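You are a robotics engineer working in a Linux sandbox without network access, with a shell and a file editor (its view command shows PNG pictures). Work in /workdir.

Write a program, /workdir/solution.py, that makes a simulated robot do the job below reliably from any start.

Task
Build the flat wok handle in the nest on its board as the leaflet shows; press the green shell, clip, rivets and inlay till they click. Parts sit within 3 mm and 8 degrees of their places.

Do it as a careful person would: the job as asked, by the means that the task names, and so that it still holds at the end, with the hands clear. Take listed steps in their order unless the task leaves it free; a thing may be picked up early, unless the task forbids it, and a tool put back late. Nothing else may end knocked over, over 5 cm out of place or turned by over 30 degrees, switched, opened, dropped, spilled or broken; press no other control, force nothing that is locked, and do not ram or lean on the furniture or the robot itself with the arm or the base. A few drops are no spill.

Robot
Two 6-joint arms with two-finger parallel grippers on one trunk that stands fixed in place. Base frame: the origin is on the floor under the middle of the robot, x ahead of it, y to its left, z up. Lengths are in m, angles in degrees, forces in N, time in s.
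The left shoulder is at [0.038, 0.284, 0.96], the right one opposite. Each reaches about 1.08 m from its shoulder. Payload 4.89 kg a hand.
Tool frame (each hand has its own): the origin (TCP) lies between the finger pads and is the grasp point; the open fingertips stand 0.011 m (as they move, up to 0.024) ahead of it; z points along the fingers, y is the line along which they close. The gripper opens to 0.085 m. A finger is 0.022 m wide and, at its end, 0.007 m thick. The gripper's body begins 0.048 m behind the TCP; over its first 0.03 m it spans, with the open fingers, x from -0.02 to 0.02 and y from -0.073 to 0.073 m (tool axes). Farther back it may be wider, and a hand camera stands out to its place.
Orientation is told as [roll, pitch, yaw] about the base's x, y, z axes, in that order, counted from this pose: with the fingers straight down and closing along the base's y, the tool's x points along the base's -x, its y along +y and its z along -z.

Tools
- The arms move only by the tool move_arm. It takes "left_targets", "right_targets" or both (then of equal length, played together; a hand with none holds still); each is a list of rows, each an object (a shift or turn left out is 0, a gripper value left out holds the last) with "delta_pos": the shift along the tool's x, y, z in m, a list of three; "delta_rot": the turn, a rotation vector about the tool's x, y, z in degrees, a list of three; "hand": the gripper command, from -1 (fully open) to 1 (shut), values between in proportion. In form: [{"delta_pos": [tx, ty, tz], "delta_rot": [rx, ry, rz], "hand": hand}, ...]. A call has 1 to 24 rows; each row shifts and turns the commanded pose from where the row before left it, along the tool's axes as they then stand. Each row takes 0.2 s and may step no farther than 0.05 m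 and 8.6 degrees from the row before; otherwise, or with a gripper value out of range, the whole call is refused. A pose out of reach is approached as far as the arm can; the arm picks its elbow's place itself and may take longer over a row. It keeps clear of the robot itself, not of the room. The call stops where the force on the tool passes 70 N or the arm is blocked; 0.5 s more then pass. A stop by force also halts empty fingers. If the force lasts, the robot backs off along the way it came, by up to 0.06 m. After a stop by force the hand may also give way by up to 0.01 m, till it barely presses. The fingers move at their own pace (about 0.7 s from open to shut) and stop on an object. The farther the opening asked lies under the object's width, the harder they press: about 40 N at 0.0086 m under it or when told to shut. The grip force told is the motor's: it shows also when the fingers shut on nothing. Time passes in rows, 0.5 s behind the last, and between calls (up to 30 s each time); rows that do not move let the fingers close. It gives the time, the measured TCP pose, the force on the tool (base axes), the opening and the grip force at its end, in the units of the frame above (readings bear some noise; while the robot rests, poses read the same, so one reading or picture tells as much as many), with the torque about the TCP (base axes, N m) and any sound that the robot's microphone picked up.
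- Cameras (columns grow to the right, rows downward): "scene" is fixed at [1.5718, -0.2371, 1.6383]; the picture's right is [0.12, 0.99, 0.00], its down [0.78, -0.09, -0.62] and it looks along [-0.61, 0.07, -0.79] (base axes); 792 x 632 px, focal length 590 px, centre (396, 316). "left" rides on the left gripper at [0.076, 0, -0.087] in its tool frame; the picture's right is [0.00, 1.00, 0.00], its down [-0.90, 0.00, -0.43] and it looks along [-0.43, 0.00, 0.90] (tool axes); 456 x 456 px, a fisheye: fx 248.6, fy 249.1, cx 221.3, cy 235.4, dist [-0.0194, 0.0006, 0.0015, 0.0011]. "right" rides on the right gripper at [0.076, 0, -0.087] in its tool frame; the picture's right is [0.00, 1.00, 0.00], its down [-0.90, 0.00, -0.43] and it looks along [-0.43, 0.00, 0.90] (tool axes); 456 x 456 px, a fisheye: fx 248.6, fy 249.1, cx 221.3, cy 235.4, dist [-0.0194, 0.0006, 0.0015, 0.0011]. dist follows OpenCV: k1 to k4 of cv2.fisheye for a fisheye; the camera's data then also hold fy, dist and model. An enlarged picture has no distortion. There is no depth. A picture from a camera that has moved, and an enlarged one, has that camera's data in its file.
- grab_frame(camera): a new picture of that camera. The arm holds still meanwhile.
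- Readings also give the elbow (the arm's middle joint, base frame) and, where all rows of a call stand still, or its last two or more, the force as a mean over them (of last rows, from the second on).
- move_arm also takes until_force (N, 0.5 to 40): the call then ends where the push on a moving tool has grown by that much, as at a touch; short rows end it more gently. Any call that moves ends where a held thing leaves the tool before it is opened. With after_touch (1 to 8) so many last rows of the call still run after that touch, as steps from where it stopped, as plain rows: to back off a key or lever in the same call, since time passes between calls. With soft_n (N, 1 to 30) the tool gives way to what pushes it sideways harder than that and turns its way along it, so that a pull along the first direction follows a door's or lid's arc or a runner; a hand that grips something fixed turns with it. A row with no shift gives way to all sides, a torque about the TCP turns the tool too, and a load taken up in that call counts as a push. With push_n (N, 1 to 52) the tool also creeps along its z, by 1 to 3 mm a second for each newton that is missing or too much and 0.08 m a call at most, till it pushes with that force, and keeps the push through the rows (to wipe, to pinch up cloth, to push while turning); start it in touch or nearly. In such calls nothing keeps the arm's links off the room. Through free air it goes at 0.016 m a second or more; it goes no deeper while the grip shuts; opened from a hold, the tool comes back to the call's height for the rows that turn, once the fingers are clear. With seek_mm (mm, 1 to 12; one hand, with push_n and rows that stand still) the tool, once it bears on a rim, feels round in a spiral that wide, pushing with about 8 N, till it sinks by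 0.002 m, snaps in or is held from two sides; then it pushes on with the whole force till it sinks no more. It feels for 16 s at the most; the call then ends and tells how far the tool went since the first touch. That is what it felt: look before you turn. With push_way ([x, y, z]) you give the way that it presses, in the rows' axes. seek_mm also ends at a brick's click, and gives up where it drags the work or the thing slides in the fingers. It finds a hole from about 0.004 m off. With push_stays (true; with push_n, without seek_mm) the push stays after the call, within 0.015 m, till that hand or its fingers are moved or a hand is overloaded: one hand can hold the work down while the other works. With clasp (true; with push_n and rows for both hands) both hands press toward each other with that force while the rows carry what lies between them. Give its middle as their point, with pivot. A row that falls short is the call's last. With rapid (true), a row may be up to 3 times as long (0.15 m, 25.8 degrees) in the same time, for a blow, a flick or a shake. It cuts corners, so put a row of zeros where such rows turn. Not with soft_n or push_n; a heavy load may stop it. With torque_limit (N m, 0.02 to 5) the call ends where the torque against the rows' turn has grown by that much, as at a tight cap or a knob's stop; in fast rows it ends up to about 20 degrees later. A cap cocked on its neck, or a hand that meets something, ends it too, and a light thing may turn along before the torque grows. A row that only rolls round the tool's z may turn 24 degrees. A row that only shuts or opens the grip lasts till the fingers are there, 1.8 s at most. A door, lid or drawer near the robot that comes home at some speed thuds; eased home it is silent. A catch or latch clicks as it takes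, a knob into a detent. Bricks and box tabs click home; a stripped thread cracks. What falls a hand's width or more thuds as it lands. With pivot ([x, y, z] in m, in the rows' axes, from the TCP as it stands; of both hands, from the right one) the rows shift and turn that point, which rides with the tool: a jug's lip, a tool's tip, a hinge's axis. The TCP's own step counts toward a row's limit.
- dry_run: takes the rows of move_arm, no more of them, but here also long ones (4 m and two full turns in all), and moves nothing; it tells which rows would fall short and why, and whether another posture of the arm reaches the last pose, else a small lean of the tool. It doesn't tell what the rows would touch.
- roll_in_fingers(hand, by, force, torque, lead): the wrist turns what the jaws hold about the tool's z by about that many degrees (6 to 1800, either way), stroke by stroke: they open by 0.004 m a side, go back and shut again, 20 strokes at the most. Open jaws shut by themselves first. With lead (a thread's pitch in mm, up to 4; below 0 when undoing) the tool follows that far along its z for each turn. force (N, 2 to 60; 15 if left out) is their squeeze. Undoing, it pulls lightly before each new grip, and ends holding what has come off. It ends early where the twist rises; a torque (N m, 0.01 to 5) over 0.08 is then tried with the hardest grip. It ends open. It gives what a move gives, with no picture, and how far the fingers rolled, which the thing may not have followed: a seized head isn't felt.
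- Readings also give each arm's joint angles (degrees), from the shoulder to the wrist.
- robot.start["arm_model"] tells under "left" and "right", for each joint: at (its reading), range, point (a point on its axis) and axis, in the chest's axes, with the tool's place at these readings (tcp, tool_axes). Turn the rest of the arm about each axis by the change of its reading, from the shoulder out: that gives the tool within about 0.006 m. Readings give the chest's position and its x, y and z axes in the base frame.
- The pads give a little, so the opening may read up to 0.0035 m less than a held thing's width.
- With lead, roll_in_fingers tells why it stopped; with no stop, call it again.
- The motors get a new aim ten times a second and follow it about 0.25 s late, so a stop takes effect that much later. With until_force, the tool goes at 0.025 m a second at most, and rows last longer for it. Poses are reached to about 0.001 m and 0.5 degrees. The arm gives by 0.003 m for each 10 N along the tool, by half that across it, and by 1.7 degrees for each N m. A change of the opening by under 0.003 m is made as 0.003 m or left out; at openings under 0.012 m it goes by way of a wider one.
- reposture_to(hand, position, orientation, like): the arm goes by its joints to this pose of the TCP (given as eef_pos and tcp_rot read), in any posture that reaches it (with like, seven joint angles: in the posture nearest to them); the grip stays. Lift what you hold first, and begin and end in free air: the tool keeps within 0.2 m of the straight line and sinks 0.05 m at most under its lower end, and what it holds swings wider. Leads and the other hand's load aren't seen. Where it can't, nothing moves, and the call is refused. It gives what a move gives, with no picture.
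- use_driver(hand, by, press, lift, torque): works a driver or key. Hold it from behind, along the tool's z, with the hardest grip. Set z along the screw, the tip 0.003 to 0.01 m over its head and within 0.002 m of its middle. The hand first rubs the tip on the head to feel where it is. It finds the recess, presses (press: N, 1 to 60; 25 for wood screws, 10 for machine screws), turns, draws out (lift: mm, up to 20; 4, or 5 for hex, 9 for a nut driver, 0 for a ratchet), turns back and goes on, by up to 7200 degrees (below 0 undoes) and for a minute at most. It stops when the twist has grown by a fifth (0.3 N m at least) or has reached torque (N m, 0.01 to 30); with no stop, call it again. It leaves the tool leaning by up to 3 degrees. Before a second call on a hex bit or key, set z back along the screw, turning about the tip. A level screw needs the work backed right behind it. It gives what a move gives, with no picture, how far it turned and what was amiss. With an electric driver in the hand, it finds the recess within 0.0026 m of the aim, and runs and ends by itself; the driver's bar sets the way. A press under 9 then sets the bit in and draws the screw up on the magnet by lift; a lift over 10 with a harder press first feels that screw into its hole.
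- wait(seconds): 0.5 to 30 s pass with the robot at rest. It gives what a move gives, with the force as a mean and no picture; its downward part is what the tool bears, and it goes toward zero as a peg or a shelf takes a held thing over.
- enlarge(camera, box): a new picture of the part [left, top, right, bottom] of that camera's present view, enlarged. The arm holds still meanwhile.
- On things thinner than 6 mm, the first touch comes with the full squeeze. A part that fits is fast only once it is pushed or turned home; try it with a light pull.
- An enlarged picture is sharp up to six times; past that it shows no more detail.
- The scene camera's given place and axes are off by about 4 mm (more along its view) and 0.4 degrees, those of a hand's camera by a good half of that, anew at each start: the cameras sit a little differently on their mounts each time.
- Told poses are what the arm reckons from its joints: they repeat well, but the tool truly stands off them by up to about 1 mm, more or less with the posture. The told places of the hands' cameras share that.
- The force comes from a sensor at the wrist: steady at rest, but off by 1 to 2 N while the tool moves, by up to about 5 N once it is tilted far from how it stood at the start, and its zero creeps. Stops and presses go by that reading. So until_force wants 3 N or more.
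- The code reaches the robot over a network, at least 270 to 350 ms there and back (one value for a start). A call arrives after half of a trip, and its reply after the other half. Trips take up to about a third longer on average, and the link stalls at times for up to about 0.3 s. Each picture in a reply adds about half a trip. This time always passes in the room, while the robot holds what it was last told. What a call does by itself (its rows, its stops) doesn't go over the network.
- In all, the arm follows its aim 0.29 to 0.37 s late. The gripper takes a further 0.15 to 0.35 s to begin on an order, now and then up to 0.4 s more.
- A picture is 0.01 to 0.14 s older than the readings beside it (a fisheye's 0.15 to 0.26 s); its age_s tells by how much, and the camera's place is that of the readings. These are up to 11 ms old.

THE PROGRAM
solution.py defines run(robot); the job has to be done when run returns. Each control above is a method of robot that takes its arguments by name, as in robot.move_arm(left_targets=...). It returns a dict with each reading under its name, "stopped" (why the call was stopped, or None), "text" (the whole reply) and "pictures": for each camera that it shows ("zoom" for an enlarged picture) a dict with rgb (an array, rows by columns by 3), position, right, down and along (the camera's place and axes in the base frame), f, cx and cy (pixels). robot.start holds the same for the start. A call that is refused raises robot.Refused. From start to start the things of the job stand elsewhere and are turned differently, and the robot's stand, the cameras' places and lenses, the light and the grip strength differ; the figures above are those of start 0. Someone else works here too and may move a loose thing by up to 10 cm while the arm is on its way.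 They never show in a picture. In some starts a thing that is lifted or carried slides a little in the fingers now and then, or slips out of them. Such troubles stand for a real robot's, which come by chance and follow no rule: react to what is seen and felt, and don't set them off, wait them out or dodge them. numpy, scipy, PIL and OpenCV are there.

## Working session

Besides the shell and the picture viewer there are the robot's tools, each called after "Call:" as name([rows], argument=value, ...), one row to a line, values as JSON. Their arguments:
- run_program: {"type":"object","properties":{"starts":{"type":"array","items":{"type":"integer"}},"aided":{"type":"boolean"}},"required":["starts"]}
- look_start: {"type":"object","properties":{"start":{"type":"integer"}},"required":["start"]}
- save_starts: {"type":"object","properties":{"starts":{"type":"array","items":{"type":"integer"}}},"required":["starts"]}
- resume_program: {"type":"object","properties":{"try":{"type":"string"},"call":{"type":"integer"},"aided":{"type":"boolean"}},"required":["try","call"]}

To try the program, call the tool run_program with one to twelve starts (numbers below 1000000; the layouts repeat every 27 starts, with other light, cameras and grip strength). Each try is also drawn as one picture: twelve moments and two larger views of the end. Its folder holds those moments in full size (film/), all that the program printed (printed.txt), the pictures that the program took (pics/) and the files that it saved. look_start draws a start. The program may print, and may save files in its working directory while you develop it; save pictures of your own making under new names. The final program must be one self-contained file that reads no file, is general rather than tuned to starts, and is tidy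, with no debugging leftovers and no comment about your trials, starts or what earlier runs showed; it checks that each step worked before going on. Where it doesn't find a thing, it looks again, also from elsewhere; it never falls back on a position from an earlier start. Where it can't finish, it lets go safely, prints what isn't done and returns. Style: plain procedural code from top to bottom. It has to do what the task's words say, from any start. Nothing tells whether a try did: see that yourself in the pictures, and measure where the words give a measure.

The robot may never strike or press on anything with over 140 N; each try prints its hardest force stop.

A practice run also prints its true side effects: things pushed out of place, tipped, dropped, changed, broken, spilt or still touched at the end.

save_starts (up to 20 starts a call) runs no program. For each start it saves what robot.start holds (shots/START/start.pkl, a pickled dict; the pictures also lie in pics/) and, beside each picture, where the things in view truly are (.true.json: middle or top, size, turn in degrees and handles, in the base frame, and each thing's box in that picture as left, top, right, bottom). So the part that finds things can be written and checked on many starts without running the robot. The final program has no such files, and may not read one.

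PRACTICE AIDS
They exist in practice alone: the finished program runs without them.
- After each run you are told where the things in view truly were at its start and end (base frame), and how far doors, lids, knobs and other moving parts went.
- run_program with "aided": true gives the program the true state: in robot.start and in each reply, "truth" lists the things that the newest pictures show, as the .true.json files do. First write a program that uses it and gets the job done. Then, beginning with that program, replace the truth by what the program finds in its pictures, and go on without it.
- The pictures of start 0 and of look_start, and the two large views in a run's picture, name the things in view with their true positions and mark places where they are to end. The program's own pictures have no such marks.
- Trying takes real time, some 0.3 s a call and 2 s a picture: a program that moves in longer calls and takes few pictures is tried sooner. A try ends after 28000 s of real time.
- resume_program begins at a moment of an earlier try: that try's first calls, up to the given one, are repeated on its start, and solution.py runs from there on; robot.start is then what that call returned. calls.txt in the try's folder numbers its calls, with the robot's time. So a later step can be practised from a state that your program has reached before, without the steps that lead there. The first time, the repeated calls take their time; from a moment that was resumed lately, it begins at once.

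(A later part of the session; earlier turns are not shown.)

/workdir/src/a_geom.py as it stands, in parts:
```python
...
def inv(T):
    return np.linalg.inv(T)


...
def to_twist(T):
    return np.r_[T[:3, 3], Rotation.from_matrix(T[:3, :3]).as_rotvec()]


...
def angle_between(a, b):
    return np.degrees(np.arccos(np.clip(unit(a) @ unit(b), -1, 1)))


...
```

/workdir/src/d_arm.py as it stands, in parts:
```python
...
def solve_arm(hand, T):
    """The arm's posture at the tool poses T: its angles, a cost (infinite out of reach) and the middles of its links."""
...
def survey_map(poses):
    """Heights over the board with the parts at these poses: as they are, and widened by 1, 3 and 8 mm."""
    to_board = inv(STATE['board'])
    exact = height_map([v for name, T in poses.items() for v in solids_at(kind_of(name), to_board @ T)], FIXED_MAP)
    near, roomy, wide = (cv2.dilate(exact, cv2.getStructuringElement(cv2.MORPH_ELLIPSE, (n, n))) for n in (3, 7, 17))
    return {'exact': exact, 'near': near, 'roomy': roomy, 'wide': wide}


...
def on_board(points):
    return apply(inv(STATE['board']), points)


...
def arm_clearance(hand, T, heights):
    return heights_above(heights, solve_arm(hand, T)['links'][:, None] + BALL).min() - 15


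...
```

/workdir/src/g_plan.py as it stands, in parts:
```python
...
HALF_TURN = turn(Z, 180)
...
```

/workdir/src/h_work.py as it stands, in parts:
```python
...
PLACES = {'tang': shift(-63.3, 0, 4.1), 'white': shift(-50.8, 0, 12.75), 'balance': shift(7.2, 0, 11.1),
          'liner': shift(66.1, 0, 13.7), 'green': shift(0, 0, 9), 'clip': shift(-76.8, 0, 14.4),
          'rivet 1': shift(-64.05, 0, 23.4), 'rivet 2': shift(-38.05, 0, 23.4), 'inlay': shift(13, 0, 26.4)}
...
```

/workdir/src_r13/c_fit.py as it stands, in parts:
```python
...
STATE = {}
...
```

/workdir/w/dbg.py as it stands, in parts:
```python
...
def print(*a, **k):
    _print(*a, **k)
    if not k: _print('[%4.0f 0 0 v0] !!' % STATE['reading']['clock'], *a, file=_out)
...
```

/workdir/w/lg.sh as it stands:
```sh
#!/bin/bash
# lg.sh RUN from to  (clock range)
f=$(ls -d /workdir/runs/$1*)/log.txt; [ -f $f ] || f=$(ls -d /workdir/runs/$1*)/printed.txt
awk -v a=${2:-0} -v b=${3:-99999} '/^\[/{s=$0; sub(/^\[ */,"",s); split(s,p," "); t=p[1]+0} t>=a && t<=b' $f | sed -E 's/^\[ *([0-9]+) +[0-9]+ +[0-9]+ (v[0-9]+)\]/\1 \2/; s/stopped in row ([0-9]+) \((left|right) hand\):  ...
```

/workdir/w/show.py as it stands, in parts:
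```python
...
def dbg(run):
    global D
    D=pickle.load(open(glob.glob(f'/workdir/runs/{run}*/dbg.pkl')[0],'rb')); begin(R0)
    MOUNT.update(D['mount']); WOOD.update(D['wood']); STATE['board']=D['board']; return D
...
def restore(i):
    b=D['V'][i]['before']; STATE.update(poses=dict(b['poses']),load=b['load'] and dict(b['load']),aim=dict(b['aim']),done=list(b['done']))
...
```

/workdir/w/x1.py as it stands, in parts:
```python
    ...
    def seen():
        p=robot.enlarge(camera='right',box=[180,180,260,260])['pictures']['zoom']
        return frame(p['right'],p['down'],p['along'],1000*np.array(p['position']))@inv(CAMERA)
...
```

```bash
cd /workdir; W=150 w/lg.sh 015_start58 560 1100 | grep -v "  load\|touch F" | awk 'NR<=125' | cut -d' ' -f1,2- | cut -c1-140
```

```text
561 v91   picked gap 12.0 seen 0.68 off (-0.3 0.2 0)
570 v92     > touch[] F (-0.4 -0.6 0.8)
570 v92   creep left 2.6 F (-0.4 -0.6 0.8) gap 12.0
577 v94 confirm rivet 2 True 0.70 (-8.4 -7.2 5.4) tilt 67
577 v94 plan rivet 2 24 0 right cost 4.0 w 12+7.0/7.0 lean 7>60 grip (-10.5 0 23.4)
589 v95   creep left 0 F (-0.7 0.3 0.5) gap 26.1
592 v95   picked gap 12.0 seen 0.65 off (0.5 -0.2 0.1)
600 v96   handle 0.70 (0.4 -1.2) -0.13
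602 v97   handle 0.72 (0.6 0) 07
604 v98   handle 0.70 (0.1 -0.1) -0.32
606 v98     > touch[] F (-3.7 2.2 -1.1)
606 v98   creep left 12.5 F (-3.7 2.2 -1.1) gap 12.0
609 v99   handle 0.71 (-0.3 0.3) 09
613 v99     > touch[] F (-3.5 2.3 -1.7)
613 v99   creep left 12.6 F (-3.5 2.3 -1.7) gap 12.0
615 v100   handle 0.69 (0.0 0) 03
618 v100     > touch[] F (-3.4 2.4 -1.5)
618 v100   creep left 12.8 F (-3.4 2.4 -1.5) gap 12.0
620 v101   handle 0.68 (-0.1 -0.1) 05
623 v101     > touch[] F (-3.6 2.1 -1.9)
623 v101   creep left 12.6 F (-3.6 2.1 -1.9) gap 12.0
625 v102   handle 0.70 (-0.2 -0.1) 01
628 v102     > touch[] F (-3.0 2.1 -1.4)
628 v102   creep left 12.3 F (-3.0 2.1 -1.4) gap 12.0
629 v0 !! The second rivet: it does not go into its place.
642 v102     > touch[] F (-0.6 0.7 0.6)
642 v102   creep left 2.4 F (-0.6 0.7 0.6) gap 12.0
650 v104 confirm rivet 2 True 0.71 (-6.3 -6.5 5.4) tilt 67
650 v104 plan rivet 2 24 0 right cost 4.0 w 12+7.0/7.0 lean 7>60 grip (-10.5 0 23.4)
662 v105   creep left 0 F (-0.6 0.4 -0.3) gap 25.5
665 v105   picked gap 12.0 seen 0.66 off (0.3 -0.3 0.1)
672 v106   handle 0.73 (-0.1 0) 0.14
674 v107   handle 0.74 (0.5 -0.1) 03
677 v108   handle 0.70 (-0.1 0.3) 01
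679 v108     > touch[] F (-3.2 2.3 -1.3)
679 v108   creep left 12.9 F (-3.2 2.3 -1.3) gap 12.0
682 v109   handle 0.68 (-0.2 -0.1) -0.14
684 v109     > touch[] F (-3.5 2.5 -1.8)
684 v109   creep left 12.8 F (-3.5 2.5 -1.8) gap 12.0
687 v110   handle 0.69 (0.2 0.1) 02
689 v110     > touch[] F (-3.7 2.7 -2.0)
689 v110   creep left 13.0 F (-3.7 2.7 -2.0) gap 12.0
692 v111   handle 0.71 (0.1 -0.3) 0.10
696 v111     > touch[] F (-4.1 2.1 -2.3)
696 v111   creep left 13.0 F (-4.1 2.1 -2.3) gap 12.0
698 v112   handle 0.71 (-0.3 0.2) 08
702 v112     > touch[] F (-3.7 2.6 -1.9)
702 v112   creep left 12.8 F (-3.7 2.6 -1.9) gap 12.0
703 v0 !! The second rivet: it does not go into its place.
715 v112   creep left 0 F (-0.8 0.6 2.6) gap 12.0
726 v124 survey {'lower': '(131.2 -44.8 0)', 'tang': '(68.1 -46.2 4.7)', 'white': '(81.7 -46.6 13.9)', 'balance': '(138.7 -46.6 10.9)', 'lin
737 v126 confirm rivet 2 True 0.70 (-3.5 -5.4 5.4) tilt 67
737 v126 plan rivet 2 24 0 right cost 4.0 w 12+7.0/7.0 lean 7>60 grip (-10.5 0 23.4)
749 v127   creep left 0 F (-0.1 1.0 -0.5) gap 26.1
752 v127   picked gap 12.3 seen 0.67 off (0.3 -0.3 0.1)
759 v128   handle 0.70 (-0.2 -0.3) 0.13
761 v129   handle 0.71 (0.6 -0.2) 00
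765 v129     > touch[] F (-3.5 2.4 -1.9)
765 v129   creep left 11.0 F (-3.5 2.4 -1.9) gap 12.3
772 v129     > {'push_n': 9, 'seek_mm': 3, 'push_way': [-0.9025852843498606, 0022541405319130015, 0.43050519546870025]} stopped in row 2 (ri
772 v129   seek moved (-2.8 1.4 -6.6) 
781 v131   handle 0.49 (-1.8 0.5) 0.11
781 v131 confirm rivet 2 True 0.46 misfit (1.0 3.0 0.8)(-0.6 -0.8 3.0)
789 v131     > touch[] F (-0.4 0.6 1.5)
789 v131   creep left 4.3 F (-0.4 0.6 1.5) gap 0
792 v131     > {'push_n': 24} None ['heard: snap'] F (-3.0 0.5 22.8)
793 v131 press rivet 2 True
798 v133   handle 0.54 (-0.1 0.3) 0.10
798 v133 confirm rivet 2 True 0.46 misfit (0.6 1.4 1.9)(-0.3 -0.5 1.4)
798 v133 DONE rivet 2
804 v135 confirm inlay True 0.54 (-173.8 -68.7 11.4) tilt 0
804 v135 plan inlay 2 0 right cost 1.8 w 24+7.0/7.0 lean 0>0 grip (0 0 22.5)
815 v136   creep left 0 F (-0.3 0.6 0.4) gap 38.1
818 v136   picked gap 23.1 seen 0.73 off (-0.2 -0.3 0.3)
822 v137   handle 0.60 (0.1 -0.7) 08
824 v138   handle 0.44 (0.2 0) 05
828 v138     > touch[] F (-0.8 0.5 2.3)
828 v138   creep left 5.6 F (-0.8 0.5 2.3) gap 24.0
846 v138     > {'push_n': 9, 'seek_mm': 3, 'push_way': [015707317311820675, 0017451130490691198, 0.9998751095828475]} None ['the right tool 
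846 v138   seek moved (2.8 -0.7 -0.5) 
848 v139   handle 0.43 (1.1 0.7) 01
852 v139     > touch[] F (-1.5 0.4 3.0)
852 v139   creep left 5.3 F (-1.5 0.4 3.0) gap 24.0
870 v139     > {'push_n': 9, 'seek_mm': 3, 'push_way': [015707317311820675, 0017451130490691216, 0.9998751095828476]} None ['the right tool 
870 v139   seek moved (-7.0 0.4 -3.3) 
878 v141   handle 0.39 (0.1 0.3) -0.37
878 v141 confirm inlay True 0.75 misfit (7.9 2.3 0.4)(-7.9 0.1 2.3)
878 v141 plan inlay 2 0 right cost 1.8 w 24+7.0/7.0 lean 0>0 grip (0 0 22.5)
888 v142   creep left 0 F (-0.2 0.8 -0.2) gap 38.1
891 v142   picked gap 24.0 seen 0.75 off (0.0 -0.3 -0.2)
893 v143   handle 0.65 (0.0 -1.1) -0.10
895 v144   handle 0.53 (2.3 0.1) 02
900 v144     > touch[] F (-0.8 1.3 -0.2)
900 v144   creep left 4.0 F (-0.8 1.3 -0.2) gap 24.0
917 v144     > {'push_n': 9, 'seek_mm': 3, 'push_way': [001745328365898309, 005235955856592641, 0.9999847691815925]} None ['the right tool w
917 v144   seek moved (-1.3 -0.3 -1.3) 
925 v146   handle 0.45 (0.1 -0.8) -0.31
925 v146 confirm inlay True 0.74 misfit (1.6 1.8 2.0)(-1.6 -0.4 1.8)
934 v146     > touch[] F (-0.1 0.9 0.8)
934 v146   creep left 3.9 F (-0.1 0.9 0.8) gap 0
936 v146     push {'push_n': 24} (816.8 -158.3 813.2) F (-3.5 -0.1 23.7)
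938 v146     push {'push_n': 38} (817.3 -158.3 813.0) F (-8.6 -1.4 38.6)
940 v146 press inlay False
945 v148   handle 0.47 (0.0 0.4) 02
945 v148 confirm inlay True 0.74 misfit (0.7 1.9 1.9)(-0.7 0.3 1.9)
952 v148     > touch[] F (0.4 1.1 0.7)
952 v148   creep left 3.9 F (0.4 1.1 0.7) gap 0
954 v148     push {'push_n': 24} (817.6 -158.6 813.2) F (-7.2 -0.4 24.3)
957 v148     push {'push_n': 38} (817.9 -158.8 812.9) F (-9.4 -1.5 39.1)
959 v148 press inlay False
964 v150   handle 0.46 (0.1 0.6) 04
964 v150 confirm inlay True 0.74 misfit (0.2 2.2 1.9)(0.1 0.2 2.2)
964 v150 plan inlay 2 0 right cost 1.8 w 24+7.0/7.0 lean 2>0 grip (0 0 22.5)
976 v151   creep left 0 F (-0.1 0.5 -0.4) gap 38.1
978 v151   picked gap 24.0 seen 0.75 off (0.0 -0.1 -0.2)
980 v152   handle 0.62 (0.0 -0.3) 04
982 v153   handle 0.50 (0.9 -0.1) 01
986 v153     > touch[] F (0.0 0.9 0.8)
986 v153   creep left 3.5 F (0.0 0.9 0.8) gap 24.0
994 v155   handle 0.42 (-0.1 0.2) 02
994 v155 confirm inlay True 0.74 misfit (0.4 1.9 2.0)(-0.3 0.2 1.9)
1003 v155     > touch[] F (-0.4 0.9 1.2)
1003 v155   creep left 4.0 F (-0.4 0.9 1.2) gap 0
1006 v155     push {'push_n': 24} (818.5 -160.5 813.2) F (-5.3 -0.2 24.4)
1008 v155     push {'push_n': 38} (818.9 -160.6 813.0) F (-9.8 -1.8 39.2)
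```

```bash
cd /workdir && cat > w/drift.py <<'E'
exec(open('/workdir/w/show.py').read().split("if __name__")[0])
for r in sys.argv[1:]:
    dbg(r); last=np.array([125,-45.]); s=r+': '; n=0
    for i,o in enumerate(D['V']):
        if 'lower' not in o['before']['poses'] or i<11: continue
        p=on_board(o['before']['poses']['lower'][:3,3])[:2]
        if len(o['before']['done'])>n: n=len(o['before']['done']); s+=f"|{o['before']['done'][-1][:2]} "
        if np.linalg.norm(p-last)>1.3: s+=f"v{i-1}{D['V'][i-1]['by'][0]}({p[0]-125:.1f},{p[1]+45:.1f}) "; last=p
    print(s)
E
python w/drift.py 015_start58 015_start79 015_start67 015_start74 015_start57 015_start59; python w/show.py 015_start58 84-87,96-99,137-140 390
```

```text
015_start58: |ta v32b(1.3,0.4) |wh |ba |li v54l(1.2,-0.9) |gr v68l(-0.2,-0.3) v72b(1.9,-0.9) v75c(3.2,0.6) |cl v85c(4.9,0.2) |ri v96l(6.6,0.0) v130c(4.8,0.1) |ri v138l(6.1,0.6) v143l(8.5,-0.2) v161l(11.3,0.3) 
015_start79: |ta |wh |ba |li |gr v73c(0.5,3.3) v75b(1.9,4.0) |cl |ri v93c(2.6,5.2) |ri 
015_start67: |ta |wh |ba |li |gr v75c(1.4,-0.1) |cl v90c(3.2,0.0) |ri v92c(4.2,1.0) |ri 
015_start74: |ta |wh v39b(1.4,0.5) |ba |li |gr v68l(0.1,0.1) |cl |ri v115c(-0.6,2.3) |ri v124c(0.6,3.2) 
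015_start57: |ta |wh |ba |li |gr |cl v76b(1.4,0.3) |ri |ri 
015_start59: |ta |wh |ba |li |gr |cl |ri |ri v116c(1.2,0.7) 
```

View /workdir/w/a.png

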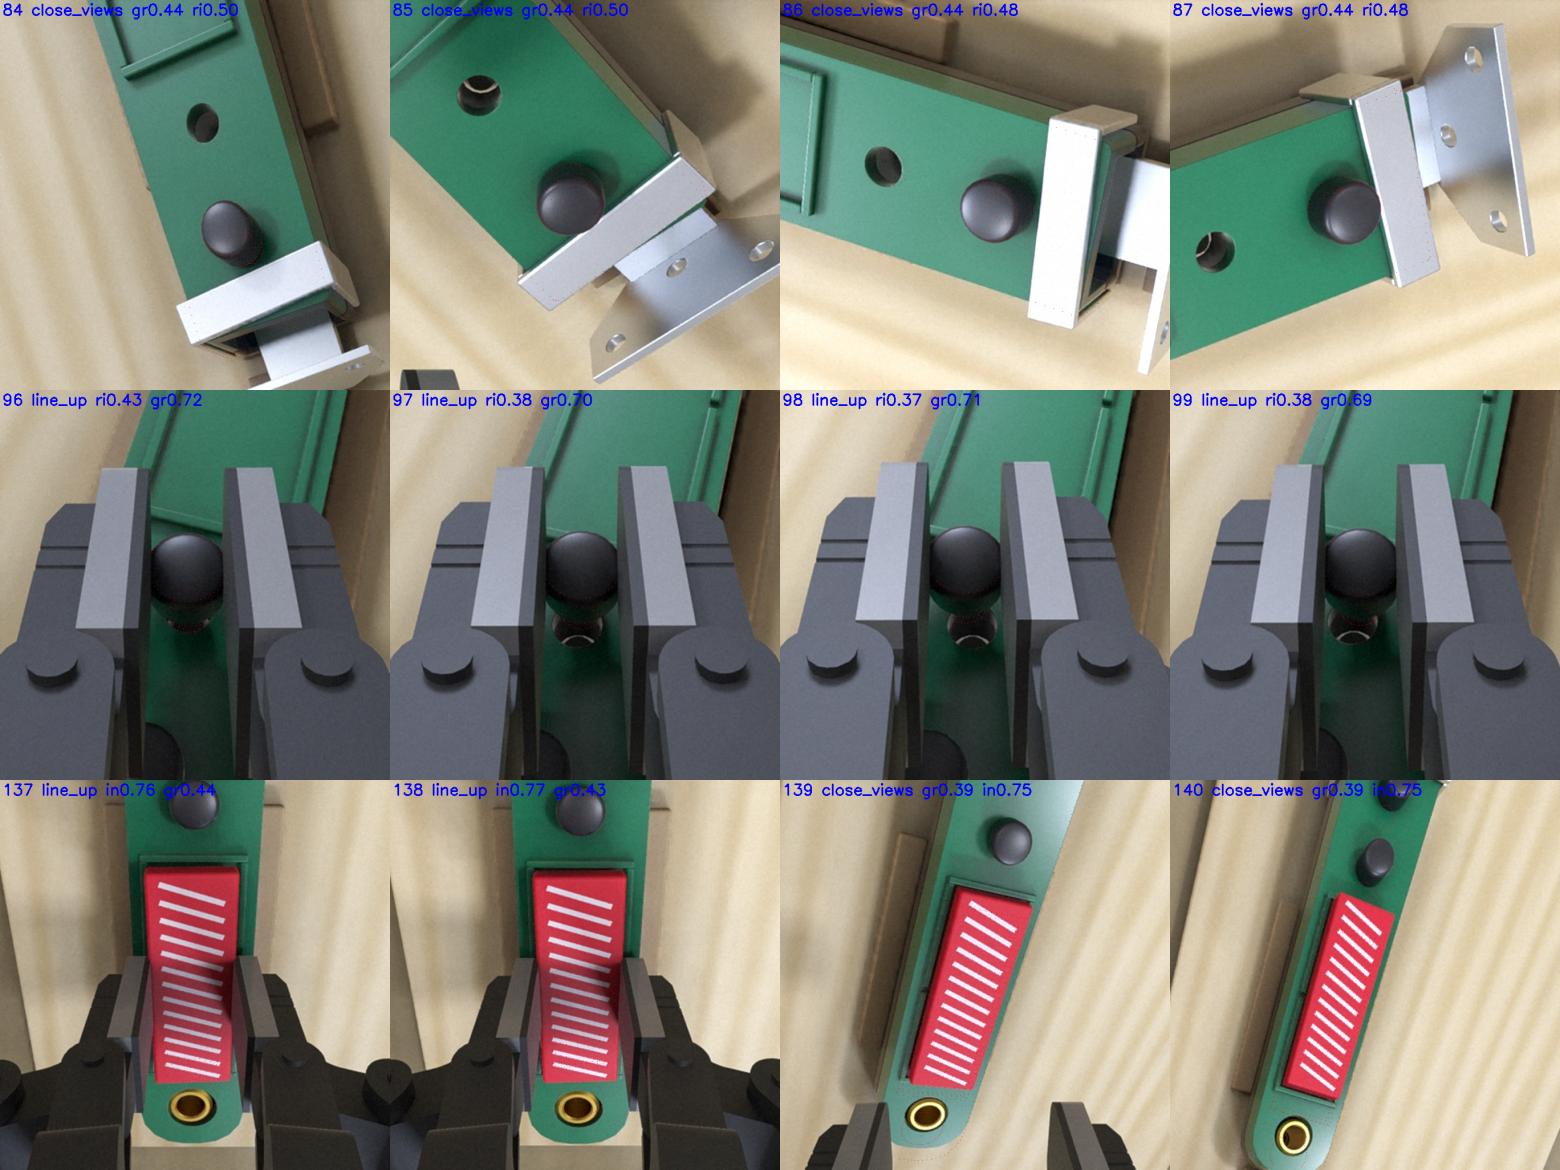

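```bash
cd /workdir && for s in 79 67 74; do echo == $s; W=330 w/lg.sh 015_start$s 330 900 | grep -E "INJECT|seek|push|handle .*\((-?[1-9]\.[0-9] |[^ ]* -?[1-9]\.)|DONE" | sed -E "s/\{'push_n': 9.*\]\}//; s/  +/ /g" | cut -c1-200; done; grep -h "seek_mm" runs/015*/log.txt | sed -E "s/.*\]\}//" | cut -c1-260 | sed -E 's/[0-9.]+/N/g' | sort | uniq -c
```

```text
== 79
336 v65 > {'push_n': 24} None ['heard: snap'] F (-4.7 0.2 23.2)
342 v67 DONE green
375 v71 handle 0.79 (-1.0 -0.1) 0.26
377 v72 INJECT clip
395 v72 > stopped in row 2 (right hand): it sank and bears again, or i ['the right tool went since the first touch: [003, 0014, 0201]'] F (-0.3 0.8 1.5)
395 v72 seek moved (-2.9 -0.6 -20.4) 
403 v74 handle 0.47 (0.3 3.0) 0.59
424 v76 handle 0.58 (1.4 0.7) 0.22
451 v79 > {'push_n': 24} None ['heard: snap'] F (-2.8 -0.5 23.8)
458 v81 DONE clip
530 v90 > stopped in row 2 (right hand): it sank and bears again, or i ['the right tool went since the first touch: [0008, 002, 0049]'] F (-3.3 1.3 2.5)
530 v90 seek moved (-2.0 1.0 -5.0) 
550 v92 > {'push_n': 24} None ['heard: snap'] F (-4.2 -0.5 24.0)
558 v94 DONE rivet 1
623 v102 handle 0.59 (-0.5 -1.2) 0.25
625 v103 INJECT rivet 2
638 v103 > stopped in row 2 (right hand): it sank and bears again, or i ['the right tool went since the first touch: [0021, 0006, 0065]'] F (0.5 -2.4 1.3)
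638 v103 seek moved (-1.9 -1.1 -6.9) 
658 v105 > {'push_n': 24} None ['heard: snap'] F (-3.2 -1.6 25.6)
665 v107 DONE rivet 2
716 v114 > {'push_n': 24} None ['heard: snap'] F (-6.4 -2.4 23.8)
722 v116 DONE inlay
== 67
334 v60 DONE green
395 v67 push {'push_n': 24} (821.0 -158.4 812.3) F (-3.2 2.3 23.3)
398 v67 push {'push_n': 38} (821.5 -158.2 812.3) F (-9.6 -1.2 41.8)
404 v69 handle 0.46 (1.3 0.1) -0.48
413 v69 push {'push_n': 24} (822.3 -157.4 812.2) F (-2.5 1.8 18.7)
416 v69 push {'push_n': 38} (822.6 -157.3 812.0) F (-10.4 -0.2 44.7)
475 v76 push {'push_n': 24} (821.9 -158.1 812.2) F (-8.2 0.5 26.6)
478 v76 push {'push_n': 38} (822.2 -157.9 812.1) F (-2.7 2.9 29.4)
493 v78 push {'push_n': 24} (822.3 -158.2 812.3) F (-6.8 0.1 25.1)
496 v78 > {'push_n': 38} None ['heard: snap'] F (-6.9 -0.6 36.6)
502 v80 DONE clip
597 v89 > None ['the right tool went since the first touch: [0.0, 0023, 0001]'] F (4.8 2.6 7.8)
597 v89 seek moved (1.7 -1.9 -3.4) 
607 v91 handle 0.48 (1.4 0) 0.73
619 v91 > {'push_n': 24} None ['heard: snap'] F (-5.4 0.7 21.9)
625 v93 handle 0.50 (1.0 1.0) 0.12
625 v93 DONE rivet 1
772 v109 > {'push_n': 24} None ['heard: snap'] F (-7.5 -1.8 26.3)
778 v111 DONE rivet 2
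838 v118 > {'push_n': 24} None ['heard: snap'] F (-5.6 -1.1 23.8)
844 v120 DONE inlay
== 74
335 v60 DONE green
401 v69 INJECT clip
413 v69 > stopped in row 2 (right hand): it sank and bears again, or i ['the right tool went since the first touch: [0026, 0016, 0193]'] F (1.8 -0.8 1.7)
413 v69 seek moved (-0.6 -2.9 -19.5) 
434 v71 > {'push_n': 24} None ['heard: snap'] F (-2.9 -1.8 21.4)
441 v73 DONE clip
538 v84 > {'push_n': 24} None ['heard: snap'] F (-2.9 -2.0 21.3)
544 v86 DONE rivet 1
696 v114 INJECT rivet 2
711 v114 > stopped in row 2 (right hand): it sank and bears again, or i ['the right tool went since the first touch: [003, 0023, 0068]'] F (-0.5 -0.2 2.0)
711 v114 seek moved (-4.1 -0.4 -7.1) 
720 v116 handle 0.56 (-0.2 2.6) 0.11
731 v116 > {'push_n': 24} None ['heard: snap'] F (-1.8 0.5 24.3)
737 v118 DONE rivet 2
791 v125 > {'push_n': 24} None ['heard: snap'] F (-5.9 -1.9 25.0)
798 v127 DONE inlay
      1  None ['the right tool went since the first touch: [-N, N, -N]'] F (-N -N N)
      1  None ['the right tool went since the first touch: [-N, N, -N]'] F (N -N N)
      1  None ['the right tool went since the first touch: [N, -N, -N]'] F (-N N N)
      1  None ['the right tool went since the first touch: [N, -N, -N]'] F (N N N)
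      1  None ['the right tool went since the first touch: [N, -N, N]'] F (N N N)
      2  stopped in row N (right hand): it sank and bears again, or i ['the right tool went since the first touch: [-N, -N, -N]'] F (-N N N)
      1  stopped in row N (right hand): it sank and bears again, or i ['the right tool went since the first touch: [-N, -N, -N]'] F (N -N N)
      2  stopped in row N (right hand): it sank and bears again, or i ['the right tool went since the first touch: [-N, -N, -N]'] F (N N N)
      1  stopped in row N (right hand): it sank and bears again, or i ['the right tool went since the first touch: [-N, N, -N]', 'the right forearm leant on something, up to N N'] F (N -N N)
      4  stopped in row N (right hand): it sank and bears again, or i ['the right tool went since the first touch: [-N, N, -N]'] F (-N -N N)
      1  stopped in row N (right hand): it sank and bears again, or i ['the right tool went since the first touch: [-N, N, -N]'] F (-N N -N)
      6  stopped in row N (right hand): it sank and bears again, or i ['the right tool went since the first touch: [-N, N, -N]'] F (-N N N)
      1  stopped in row N (right hand): it sank and bears again, or i ['the right tool went since the first touch: [-N, N, -N]'] F (N -N N)
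      1  stopped in row N (right hand): it sank and bears again, or i ['the right tool went since the first touch: [-N, N, -N]'] F (N N N)
      1  stopped in row N (right hand): it sank and bears again, or i ['the right tool went since the first touch: [N, -N, -N]'] F (-N N -N)
```

```bash
cd /workdir && grep -H "leant" runs/015*/log.txt runs/015*/printed.txt | cut -c1-50,200-420; W=130 w/lg.sh 015_start67 335 503 | grep -v "  load\|touch\|push\|creep left [0-9.]* F.*gap 0$"; for s in 56 57 58 59 63 65 74 79; do echo -n "$s "; grep -E "confirm clip.*misfit|press clip" runs/015_start$s/log.txt | sed -E 's/.*(misfit|press clip)//' | tr '\n' ' '; echo; done; grep "plan rivet 2" runs/015_start58/log.txt | tail -1
```

```text
runs/015_start63/log.txt:[ 675 1582 118 v101]     nd bears again, or i ['the right tool went since the first touch: [-0.0038, 0.0014, -0.007]', 'the right forearm leant on something, up to 49 N'] F (2.0 -0.7 0.8)
runs/015_start63/log.txt:[ 676 1593 118 v101]     
runs/015_start63/log.txt:[ 678 1597 118 v101]     
341 v62 confirm clip True 0.79 (-254.0 -11.4 3.2) tilt 78
341 v62 plan clip 2 0 right cost 8.8 w 41+7.0/7.0 lean 63>15 grip (-7.5 0 20.8)
355 v63   creep left 0 F (-1.3 0.8 1.2) gap 55.1
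359 v63   picked gap 40.7 seen 0.88 off (-0.3 0.3 0)
367 v64   handle 0.92 (-0.7 -0.2) 00
370 v65   handle 0.88 (0.3 -0.1) 02
376 v65   creep left 6.6 F (0.2 0.8 2.4) gap 40.7
384 v67   handle 0.47 (0.1 0.3) 06
384 v67 confirm clip True 0.66 misfit (0.1 4.5 3.9)(0 0.1 4.5)
399 v67 press clip False
404 v69   handle 0.46 (1.3 0.1) -0.48
404 v69 confirm clip True 0.68 misfit (0.3 4.2 3.9)(-0.2 0.2 4.2)
417 v69 press clip False
422 v71   handle 0.49 (0.1 -0.2) -0.26
422 v71 confirm clip True 0.64 misfit (0.2 4.1 4.2)(-0.1 0.2 4.1)
422 v71 plan clip 2 0 right cost 3.1 w 41+7.0/7.0 lean 4>0 grip (0 0 9.8)
436 v72   creep left 0 F (-0.7 0.3 0.3) gap 54.4
439 v72   picked gap 40.7 seen 0.77 off (-0.4 -0.3 0.1)
447 v73   handle 0.61 (-0.1 -0.6) 03
449 v74   handle 0.58 (0.1 0.2) 00
455 v74   creep left 6.4 F (-0.5 0.8 2.3) gap 40.7
463 v76   handle 0.53 (0.5 0.2) 0.10
463 v76 confirm clip True 0.68 misfit (0.4 3.9 3.4)(-0.2 0.3 3.9)
479 v76 press clip False
484 v78   handle 0.47 (0.1 0.4) -0.12
484 v78 confirm clip True 0.69 misfit (0.2 4.1 3.9)(-0.1 0.1 4.1)
497 v78     > {} None ['heard: pop'] F (-0.7 0.5 -0.2)
497 v78 press clip True
499 v78     > {} None ['heard: snap'] F (-1.0 0.7 0.1)
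502 v80   handle 0.52 (0.0 -0.1) 0.27
502 v80 confirm clip True 0.73 misfit (0.3 -0.4 1.4)(-0.2 0.1 -0.4)
502 v80 DONE clip
56  (2.8 -0.4 2.7)(-2.8 0.0 -0.4)  (0.8 1.1 2.5)(0.7 0.2 1.1)  True  (0.4 -0.2 0.4)(-0.3 0.2 -0.2) 
57  (0.4 0.1 2.4)(0.3 0.3 0.1)  True  (0.6 -0.7 1.1)(-0.3 0.5 -0.7) 
58  (2.8 3.8 9.4)(-2.7 -1.0 3.8)  (2.0 3.8 7.4)(-1.6 -1.2 3.8)  True  (1.2 1.1 3.2)(-1.2 -0.2 1.1) 
59  (1.2 4.1 3.9)(1.2 0.0 4.1)  True  (0.8 -0.1 1.0)(-0.7 -0.4 -0.1) 
63  (0.4 1.5 2.1)(0.2 -0.3 1.5)  True  (0.1 0.3 1.6)(-0.1 -0.1 0.3) 
65  (2.0 1.1 1.2)(-2.0 0.1 1.1)  True  (0.3 0.6 0.7)(-0.3 -0.2 0.6) 
74  (0.2 1.1 1.8)(0.2 0.0 1.1)  True  (0.3 -0.7 2.9)(-0.0 0.3 -0.7) 
79  (2.9 -0.1 1.9)(-2.8 -0.4 -0.1)  (0.6 1.2 2.0)(-0.6 0.1 1.2)  True  (0.6 0.2 1.6)(-0.6 -0.1 0.2) 
[ 737 1777 129 v126] plan rivet 2 24 0 right cost 4.0 w 12+7.0/7.0 lean 7>60 grip (-10.5 0.0 23.4)
```

```bash
cd /workdir && cat > w/t12.py <<'E'
exec(open('/workdir/w/show.py').read().split("if __name__")[0])
for r in ('67','58','59','63','56','79'):
    dbg('015_start'+r); s=r+': '
    for i,o in enumerate(D['V'][1:],1):
        b=o['before']; 
        if len(b['done'])==5 and 'clip' in b['poses'] and D['V'][i-1]['by']=='close_views' and D['V'][i-2]['by']=='close_views':
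            k=[f for f in D['V'][i-1]['fits'] if f[0]=='clip']
            if not k: continue
            T=max(k,key=lambda f:f[2])[1]; P=b['poses']['lower']@PLACES['clip']
            if np.linalg.norm(T[:3,3]-P[:3,3])>10: continue
            t=min((to_twist(inv(P)@T@s_) for s_ in (np.eye(4),HALF_TURN)),key=lambda t:abs(t[5]))
            s+=f"v{i-1} {t[:3].round(1)}{np.degrees(t[3:]).round(1)} "
    print(s)
E
python w/t12.py; python w/show.py 015_start67 65,66,69,70,78,79 520 raw;  W=170 w/lg.sh 015_start63 640 680
```

```text
67: v66 [-0.   0.1  4.5][-3.9 -0.2 -0.1] v67 [1.1 1.  4.2][-3.8 -0.5 -1. ] v68 [-0.2  0.2  4.2][-3.8 -0.5 -0.5] v69 [-0.   0.3  4.1][-4.  -1.3 -0.3] v70 [-0.1  0.2  4.1][-4.  -1.3 -0. ] v75 [-0.2  0.3  3.9][-3.3 -0.6 -0.2] v76 [0.  0.7 4.1][-3.8 -0.7 -0.4] v77 [-0.1  0.1  4.1][-3.8 -0.7 -0.3] v78 [-0.2 -0.4 -0.4][-0.3 -1.1  1. ] 
58: v70 [-2.7 -1.   3.8][-9.1 -0.2  2.5] v75 [-1.6 -1.2  3.8][-6.7 -2.5  1.9] v76 [-1.1  1.1  1.1][-0.3 -1.9  2.2] 
59: v81 [1.2 0.  4.1][-3.5 -1.6 -0.2] v82 [-0.2  0.3 -0.1][-0.6 -0.7  0.3] 
63: v75 [ 0.2 -0.3  1.5][-0.4 -1.2  1.6] v76 [1.  1.2 0.3][-0.4 -0.7  1.2] 
56: v70 [-2.8  0.  -0.4][-0.3 -2.  -1.7] v75 [0.7 0.2 1.1][-0.3 -2.5 -0.1] v76 [ 0.1  1.  -0.2][-0.3 -0.3 -0.2] 
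79: v73 [-2.8 -0.4 -0.1][-0.4 -1.7  0.7] v78 [-0.6  0.1  1.2][-0.2 -2.  -0.3] v79 [-0.8  0.5  0.2][-0.4 -1.5 -0.4] 
644 v98   creep left 0 F (0.7 0.1 -0.1) gap 25.9
647 v98   picked gap 12.0 seen 0.60 off (0.1 -0.7 0.1)
654 v99   load (5.5 6.1) moved (0.2 0 0) (0.0 0 0) 
654 v99   handle 0.60 (-0.3 -0.6) 0.24
657 v100   load (4.0 4.7) moved (0.9 -0.1 -1.8) (0 -8.7 0) SLID
657 v100   handle 0.58 (-0.1 0.2) 08
659 v101   load (4.1 4.3) moved (0.3 0 0) (0 0.5 0) 
659 v101   handle 0.62 (0.0 -0.3) 02
659 v101 INJECT rivet 2
664 v101     > touch[] F (2.3 0.4 0.6)
664 v101   creep left 11.2 F (2.3 0.4 0.6) gap 12.0
675 v101     > {'push_n': 9, 'seek_mm': 3, 'push_way': [-0.9310558158625283, 0025472998081440823, 0.3648678925477675]} stopped in row 2 (right hand): it sank and bears ag
675 v101   seek moved (-4.0 -1.6 -7.3) 
676 v101     > {} None ['the right forearm leant on something, up to 39 N'] F (2.0 0.2 0.4)
678 v101     > {} None ['the right forearm leant on something, up to 36 N'] F (2.0 0.3 -1.2)
```

View /workdir/w/a.png

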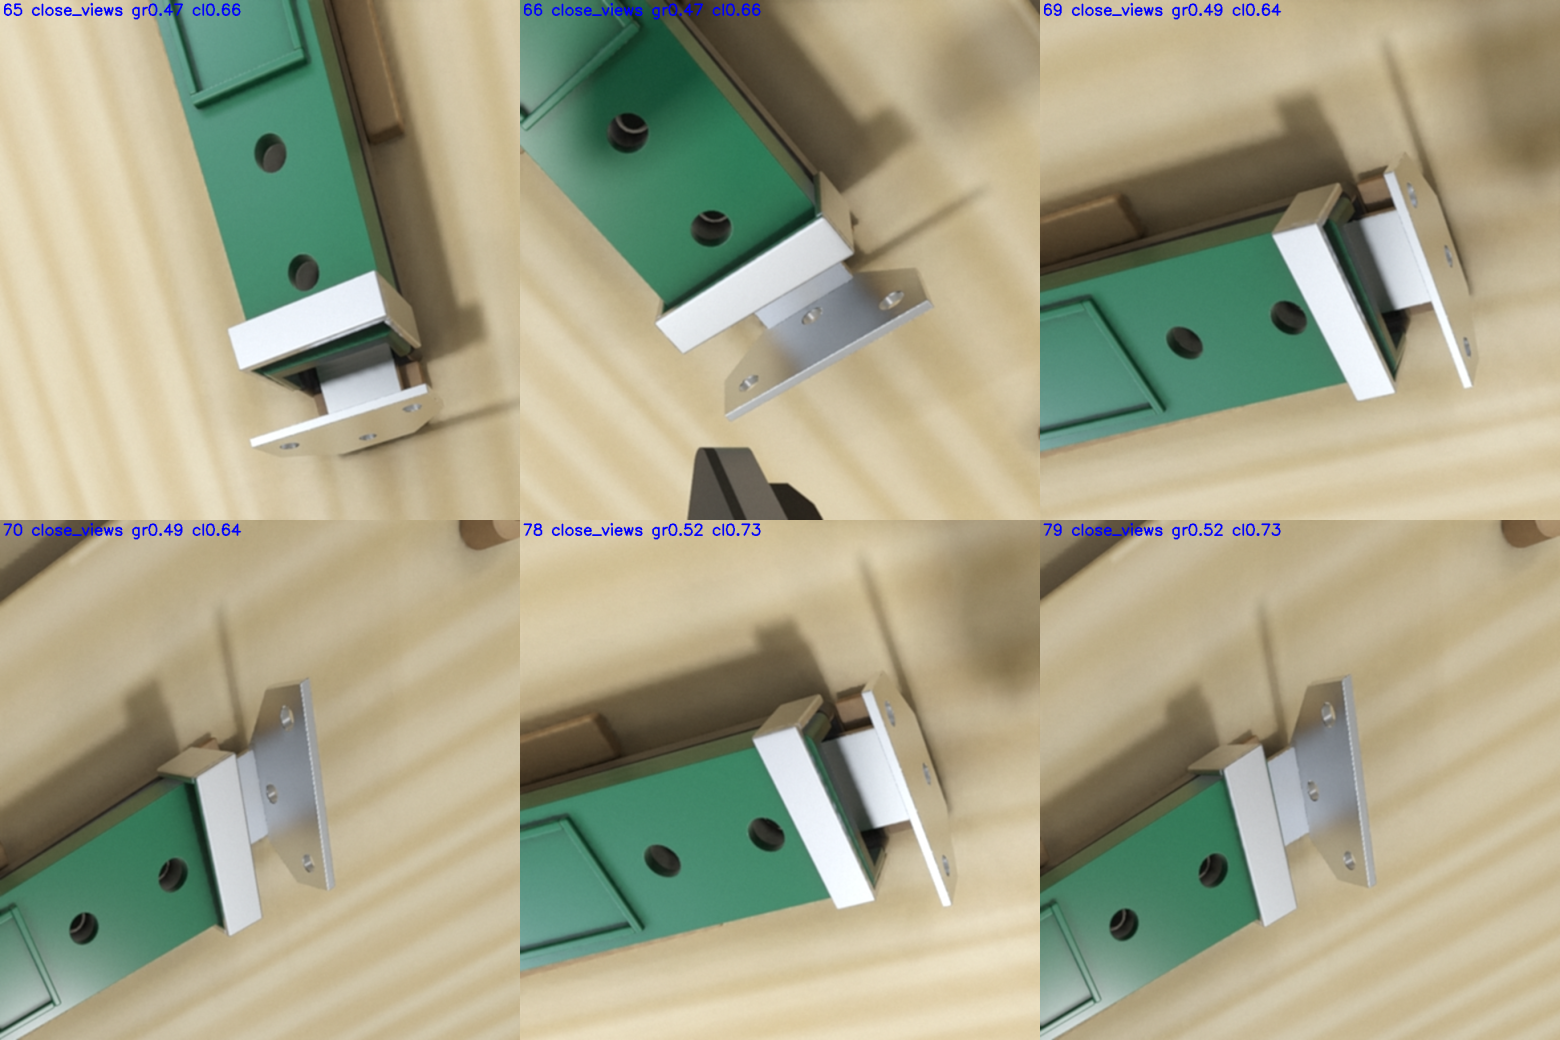

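```bash
cd /workdir && cat > w/t13.py <<'E'
exec(open('/workdir/w/show.py').read().split("if __name__")[0])
for r in ('58','63','56','57','59','65','67','74','79'):
    dbg('015_start'+r); seen=set()
    for i,o in enumerate(D['V']):
        b=o['before']
        if o['by']=='line_up' and b['load']['kind']=='rivet' and (D['V'][i+1]['by']!='line_up' or i in(98,100)) and (b['load']['name'] not in seen or r=='58'):
            seen.add(b['load']['name']); restore(i); h=o['camera']; T=b['aim'][h]; L=solve_arm(h,T); m=survey_map(STATE['poses'])
            print(r,i,b['load']['name'],h,'lean %.0f'%angle_between(T[:3,2],-Z),L['angles'].round(),'wrist',on_board(L['links'][0]).round(),'end',on_board(L['links'][2]).round(),'corner',on_board(L['links'][5]).round(),'clr %.0f'%arm_clearance(h,T,m['wide']))
E
python w/t13.py; tail -n +330 runs/015_start63/calls.txt | head -8 | cut -c1-250; ls runs/015_start63/film
```

```text
58 83 rivet 1 right lean 66 [  30.  -49.  -51. -145.] wrist [-163. -108.  153.] end [-180. -171.   78.] corner [ -52. -207.   78.] clr 5
58 98 rivet 2 right lean 70 [  28.  -56.  -52. -152.] wrist [-140. -109.  137.] end [-157. -163.   54.] corner [ -30. -203.   54.] clr -26
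58 100 rivet 2 right lean 70 [  28.  -55.  -52. -151.] wrist [-140. -109.  137.] end [-157. -163.   55.] corner [ -30. -203.   55.] clr -25
58 101 rivet 2 right lean 69 [  28.  -55.  -52. -151.] wrist [-142. -110.  139.] end [-159. -165.   57.] corner [ -32. -204.   57.] clr -16
58 111 rivet 2 right lean 70 [  28.  -56.  -51. -152.] wrist [-139. -110.  137.] end [-156. -164.   54.] corner [ -29. -204.   54.] clr -19
58 128 rivet 2 right lean 64 [  27.  -49.  -49. -147.] wrist [-132. -107.  159.] end [-152. -169.   84.] corner [ -26. -211.   84.] clr 12
63 86 rivet 1 right lean 60 [  23.  -46.  -44. -147.] wrist [-154. -102.  177.] end [-181. -166.  105.] corner [ -58. -217.  105.] clr 37
63 100 rivet 2 right lean 68 [  22.  -57.  -47. -155.] wrist [-145. -108.  142.] end [-167. -158.   58.] corner [ -44. -210.   58.] clr -11
56 86 rivet 1 right lean 60 [  29.  -42.  -47. -140.] wrist [-153. -104.  178.] end [-173. -176.  111.] corner [ -45. -213.  111.] clr 39
56 105 rivet 2 right lean 60 [  27.  -43.  -47. -142.] wrist [-130. -101.  177.] end [-152. -171.  109.] corner [ -26. -212.  109.] clr 37
57 77 rivet 1 right lean 70 [  1. -56.  53. 151.] wrist [ 124. -281.  138.] end [  85. -322.   55.] corner [ 181. -414.   55.] clr 447
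57 90 rivet 2 right lean 60 [  28.  -42.  -47. -141.] wrist [-130. -102.  176.] end [-151. -173.  109.] corner [ -23. -211.  109.] clr 40
59 92 rivet 1 right lean 60 [  21.  -47.  -42. -147.] wrist [-154. -100.  180.] end [-182. -163.  108.] corner [ -60. -217.  108.] clr 37
59 105 rivet 2 right lean 65 [  20.  -54.  -43. -153.] wrist [-138. -106.  156.] end [-163. -159.   74.] corner [ -43. -216.   74.] clr 3
65 86 rivet 1 right lean 61 [-8. 47. 44. 33.] wrist [ 279. -106.  174.] end [ 224. -148.  248.] corner [ 305. -253.  248.] clr 62
65 99 rivet 2 right lean 60 [  17.  -49.  -40. -151.] wrist [-130. -101.  176.] end [-161. -158.  100.] corner [ -43. -220.  100.] clr 52
67 88 rivet 1 right lean 60 [  21.  -47.  -44. -147.] wrist [-155.  -96.  174.] end [-182. -159.  101.] corner [ -61. -212.  101.] clr 30
67 106 rivet 2 right lean 61 [  19.  -50.  -41. -151.] wrist [-127. -102.  171.] end [-155. -160.   95.] corner [ -36. -219.   95.] clr 24
74 81 rivet 1 right lean 60 [-3. 43. 47. 38.] wrist [ 275. -102.  174.] end [ 221. -151.  243.] corner [ 310. -250.  243.] clr 52
74 113 rivet 2 right lean 61 [  26.  -45.  -46. -144.] wrist [-131. -104.  173.] end [-154. -171.  102.] corner [ -29. -215.  102.] clr 28
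79 89 rivet 1 right lean 61 [ 2. 40. 50. 42.] wrist [282. -98. 173.] end [ 230. -154.  238.] corner [ 327. -244.  238.] clr 41
79 102 rivet 2 right lean 60 [  31.  -41.  -49. -139.] wrist [-127. -102.  178.] end [-145. -175.  113.] corner [ -16. -208.  113.] clr 41
330 698.2 s move_arm
331 698.4 s enlarge
332 700.6 s move_arm
333 700.9 s enlarge
334 705.2 s move_arm
335 705.8 s enlarge
336 708.3 s move_arm
337 708.7 s enlarge
00_0s.png
01_29s.png
02_63s.png
03_128s.png
04_161s.png
05_202s.png
06_252s.png
07_314s.png
08_397s.png
09_518s.png
10_640s.png
11_766s.png
```

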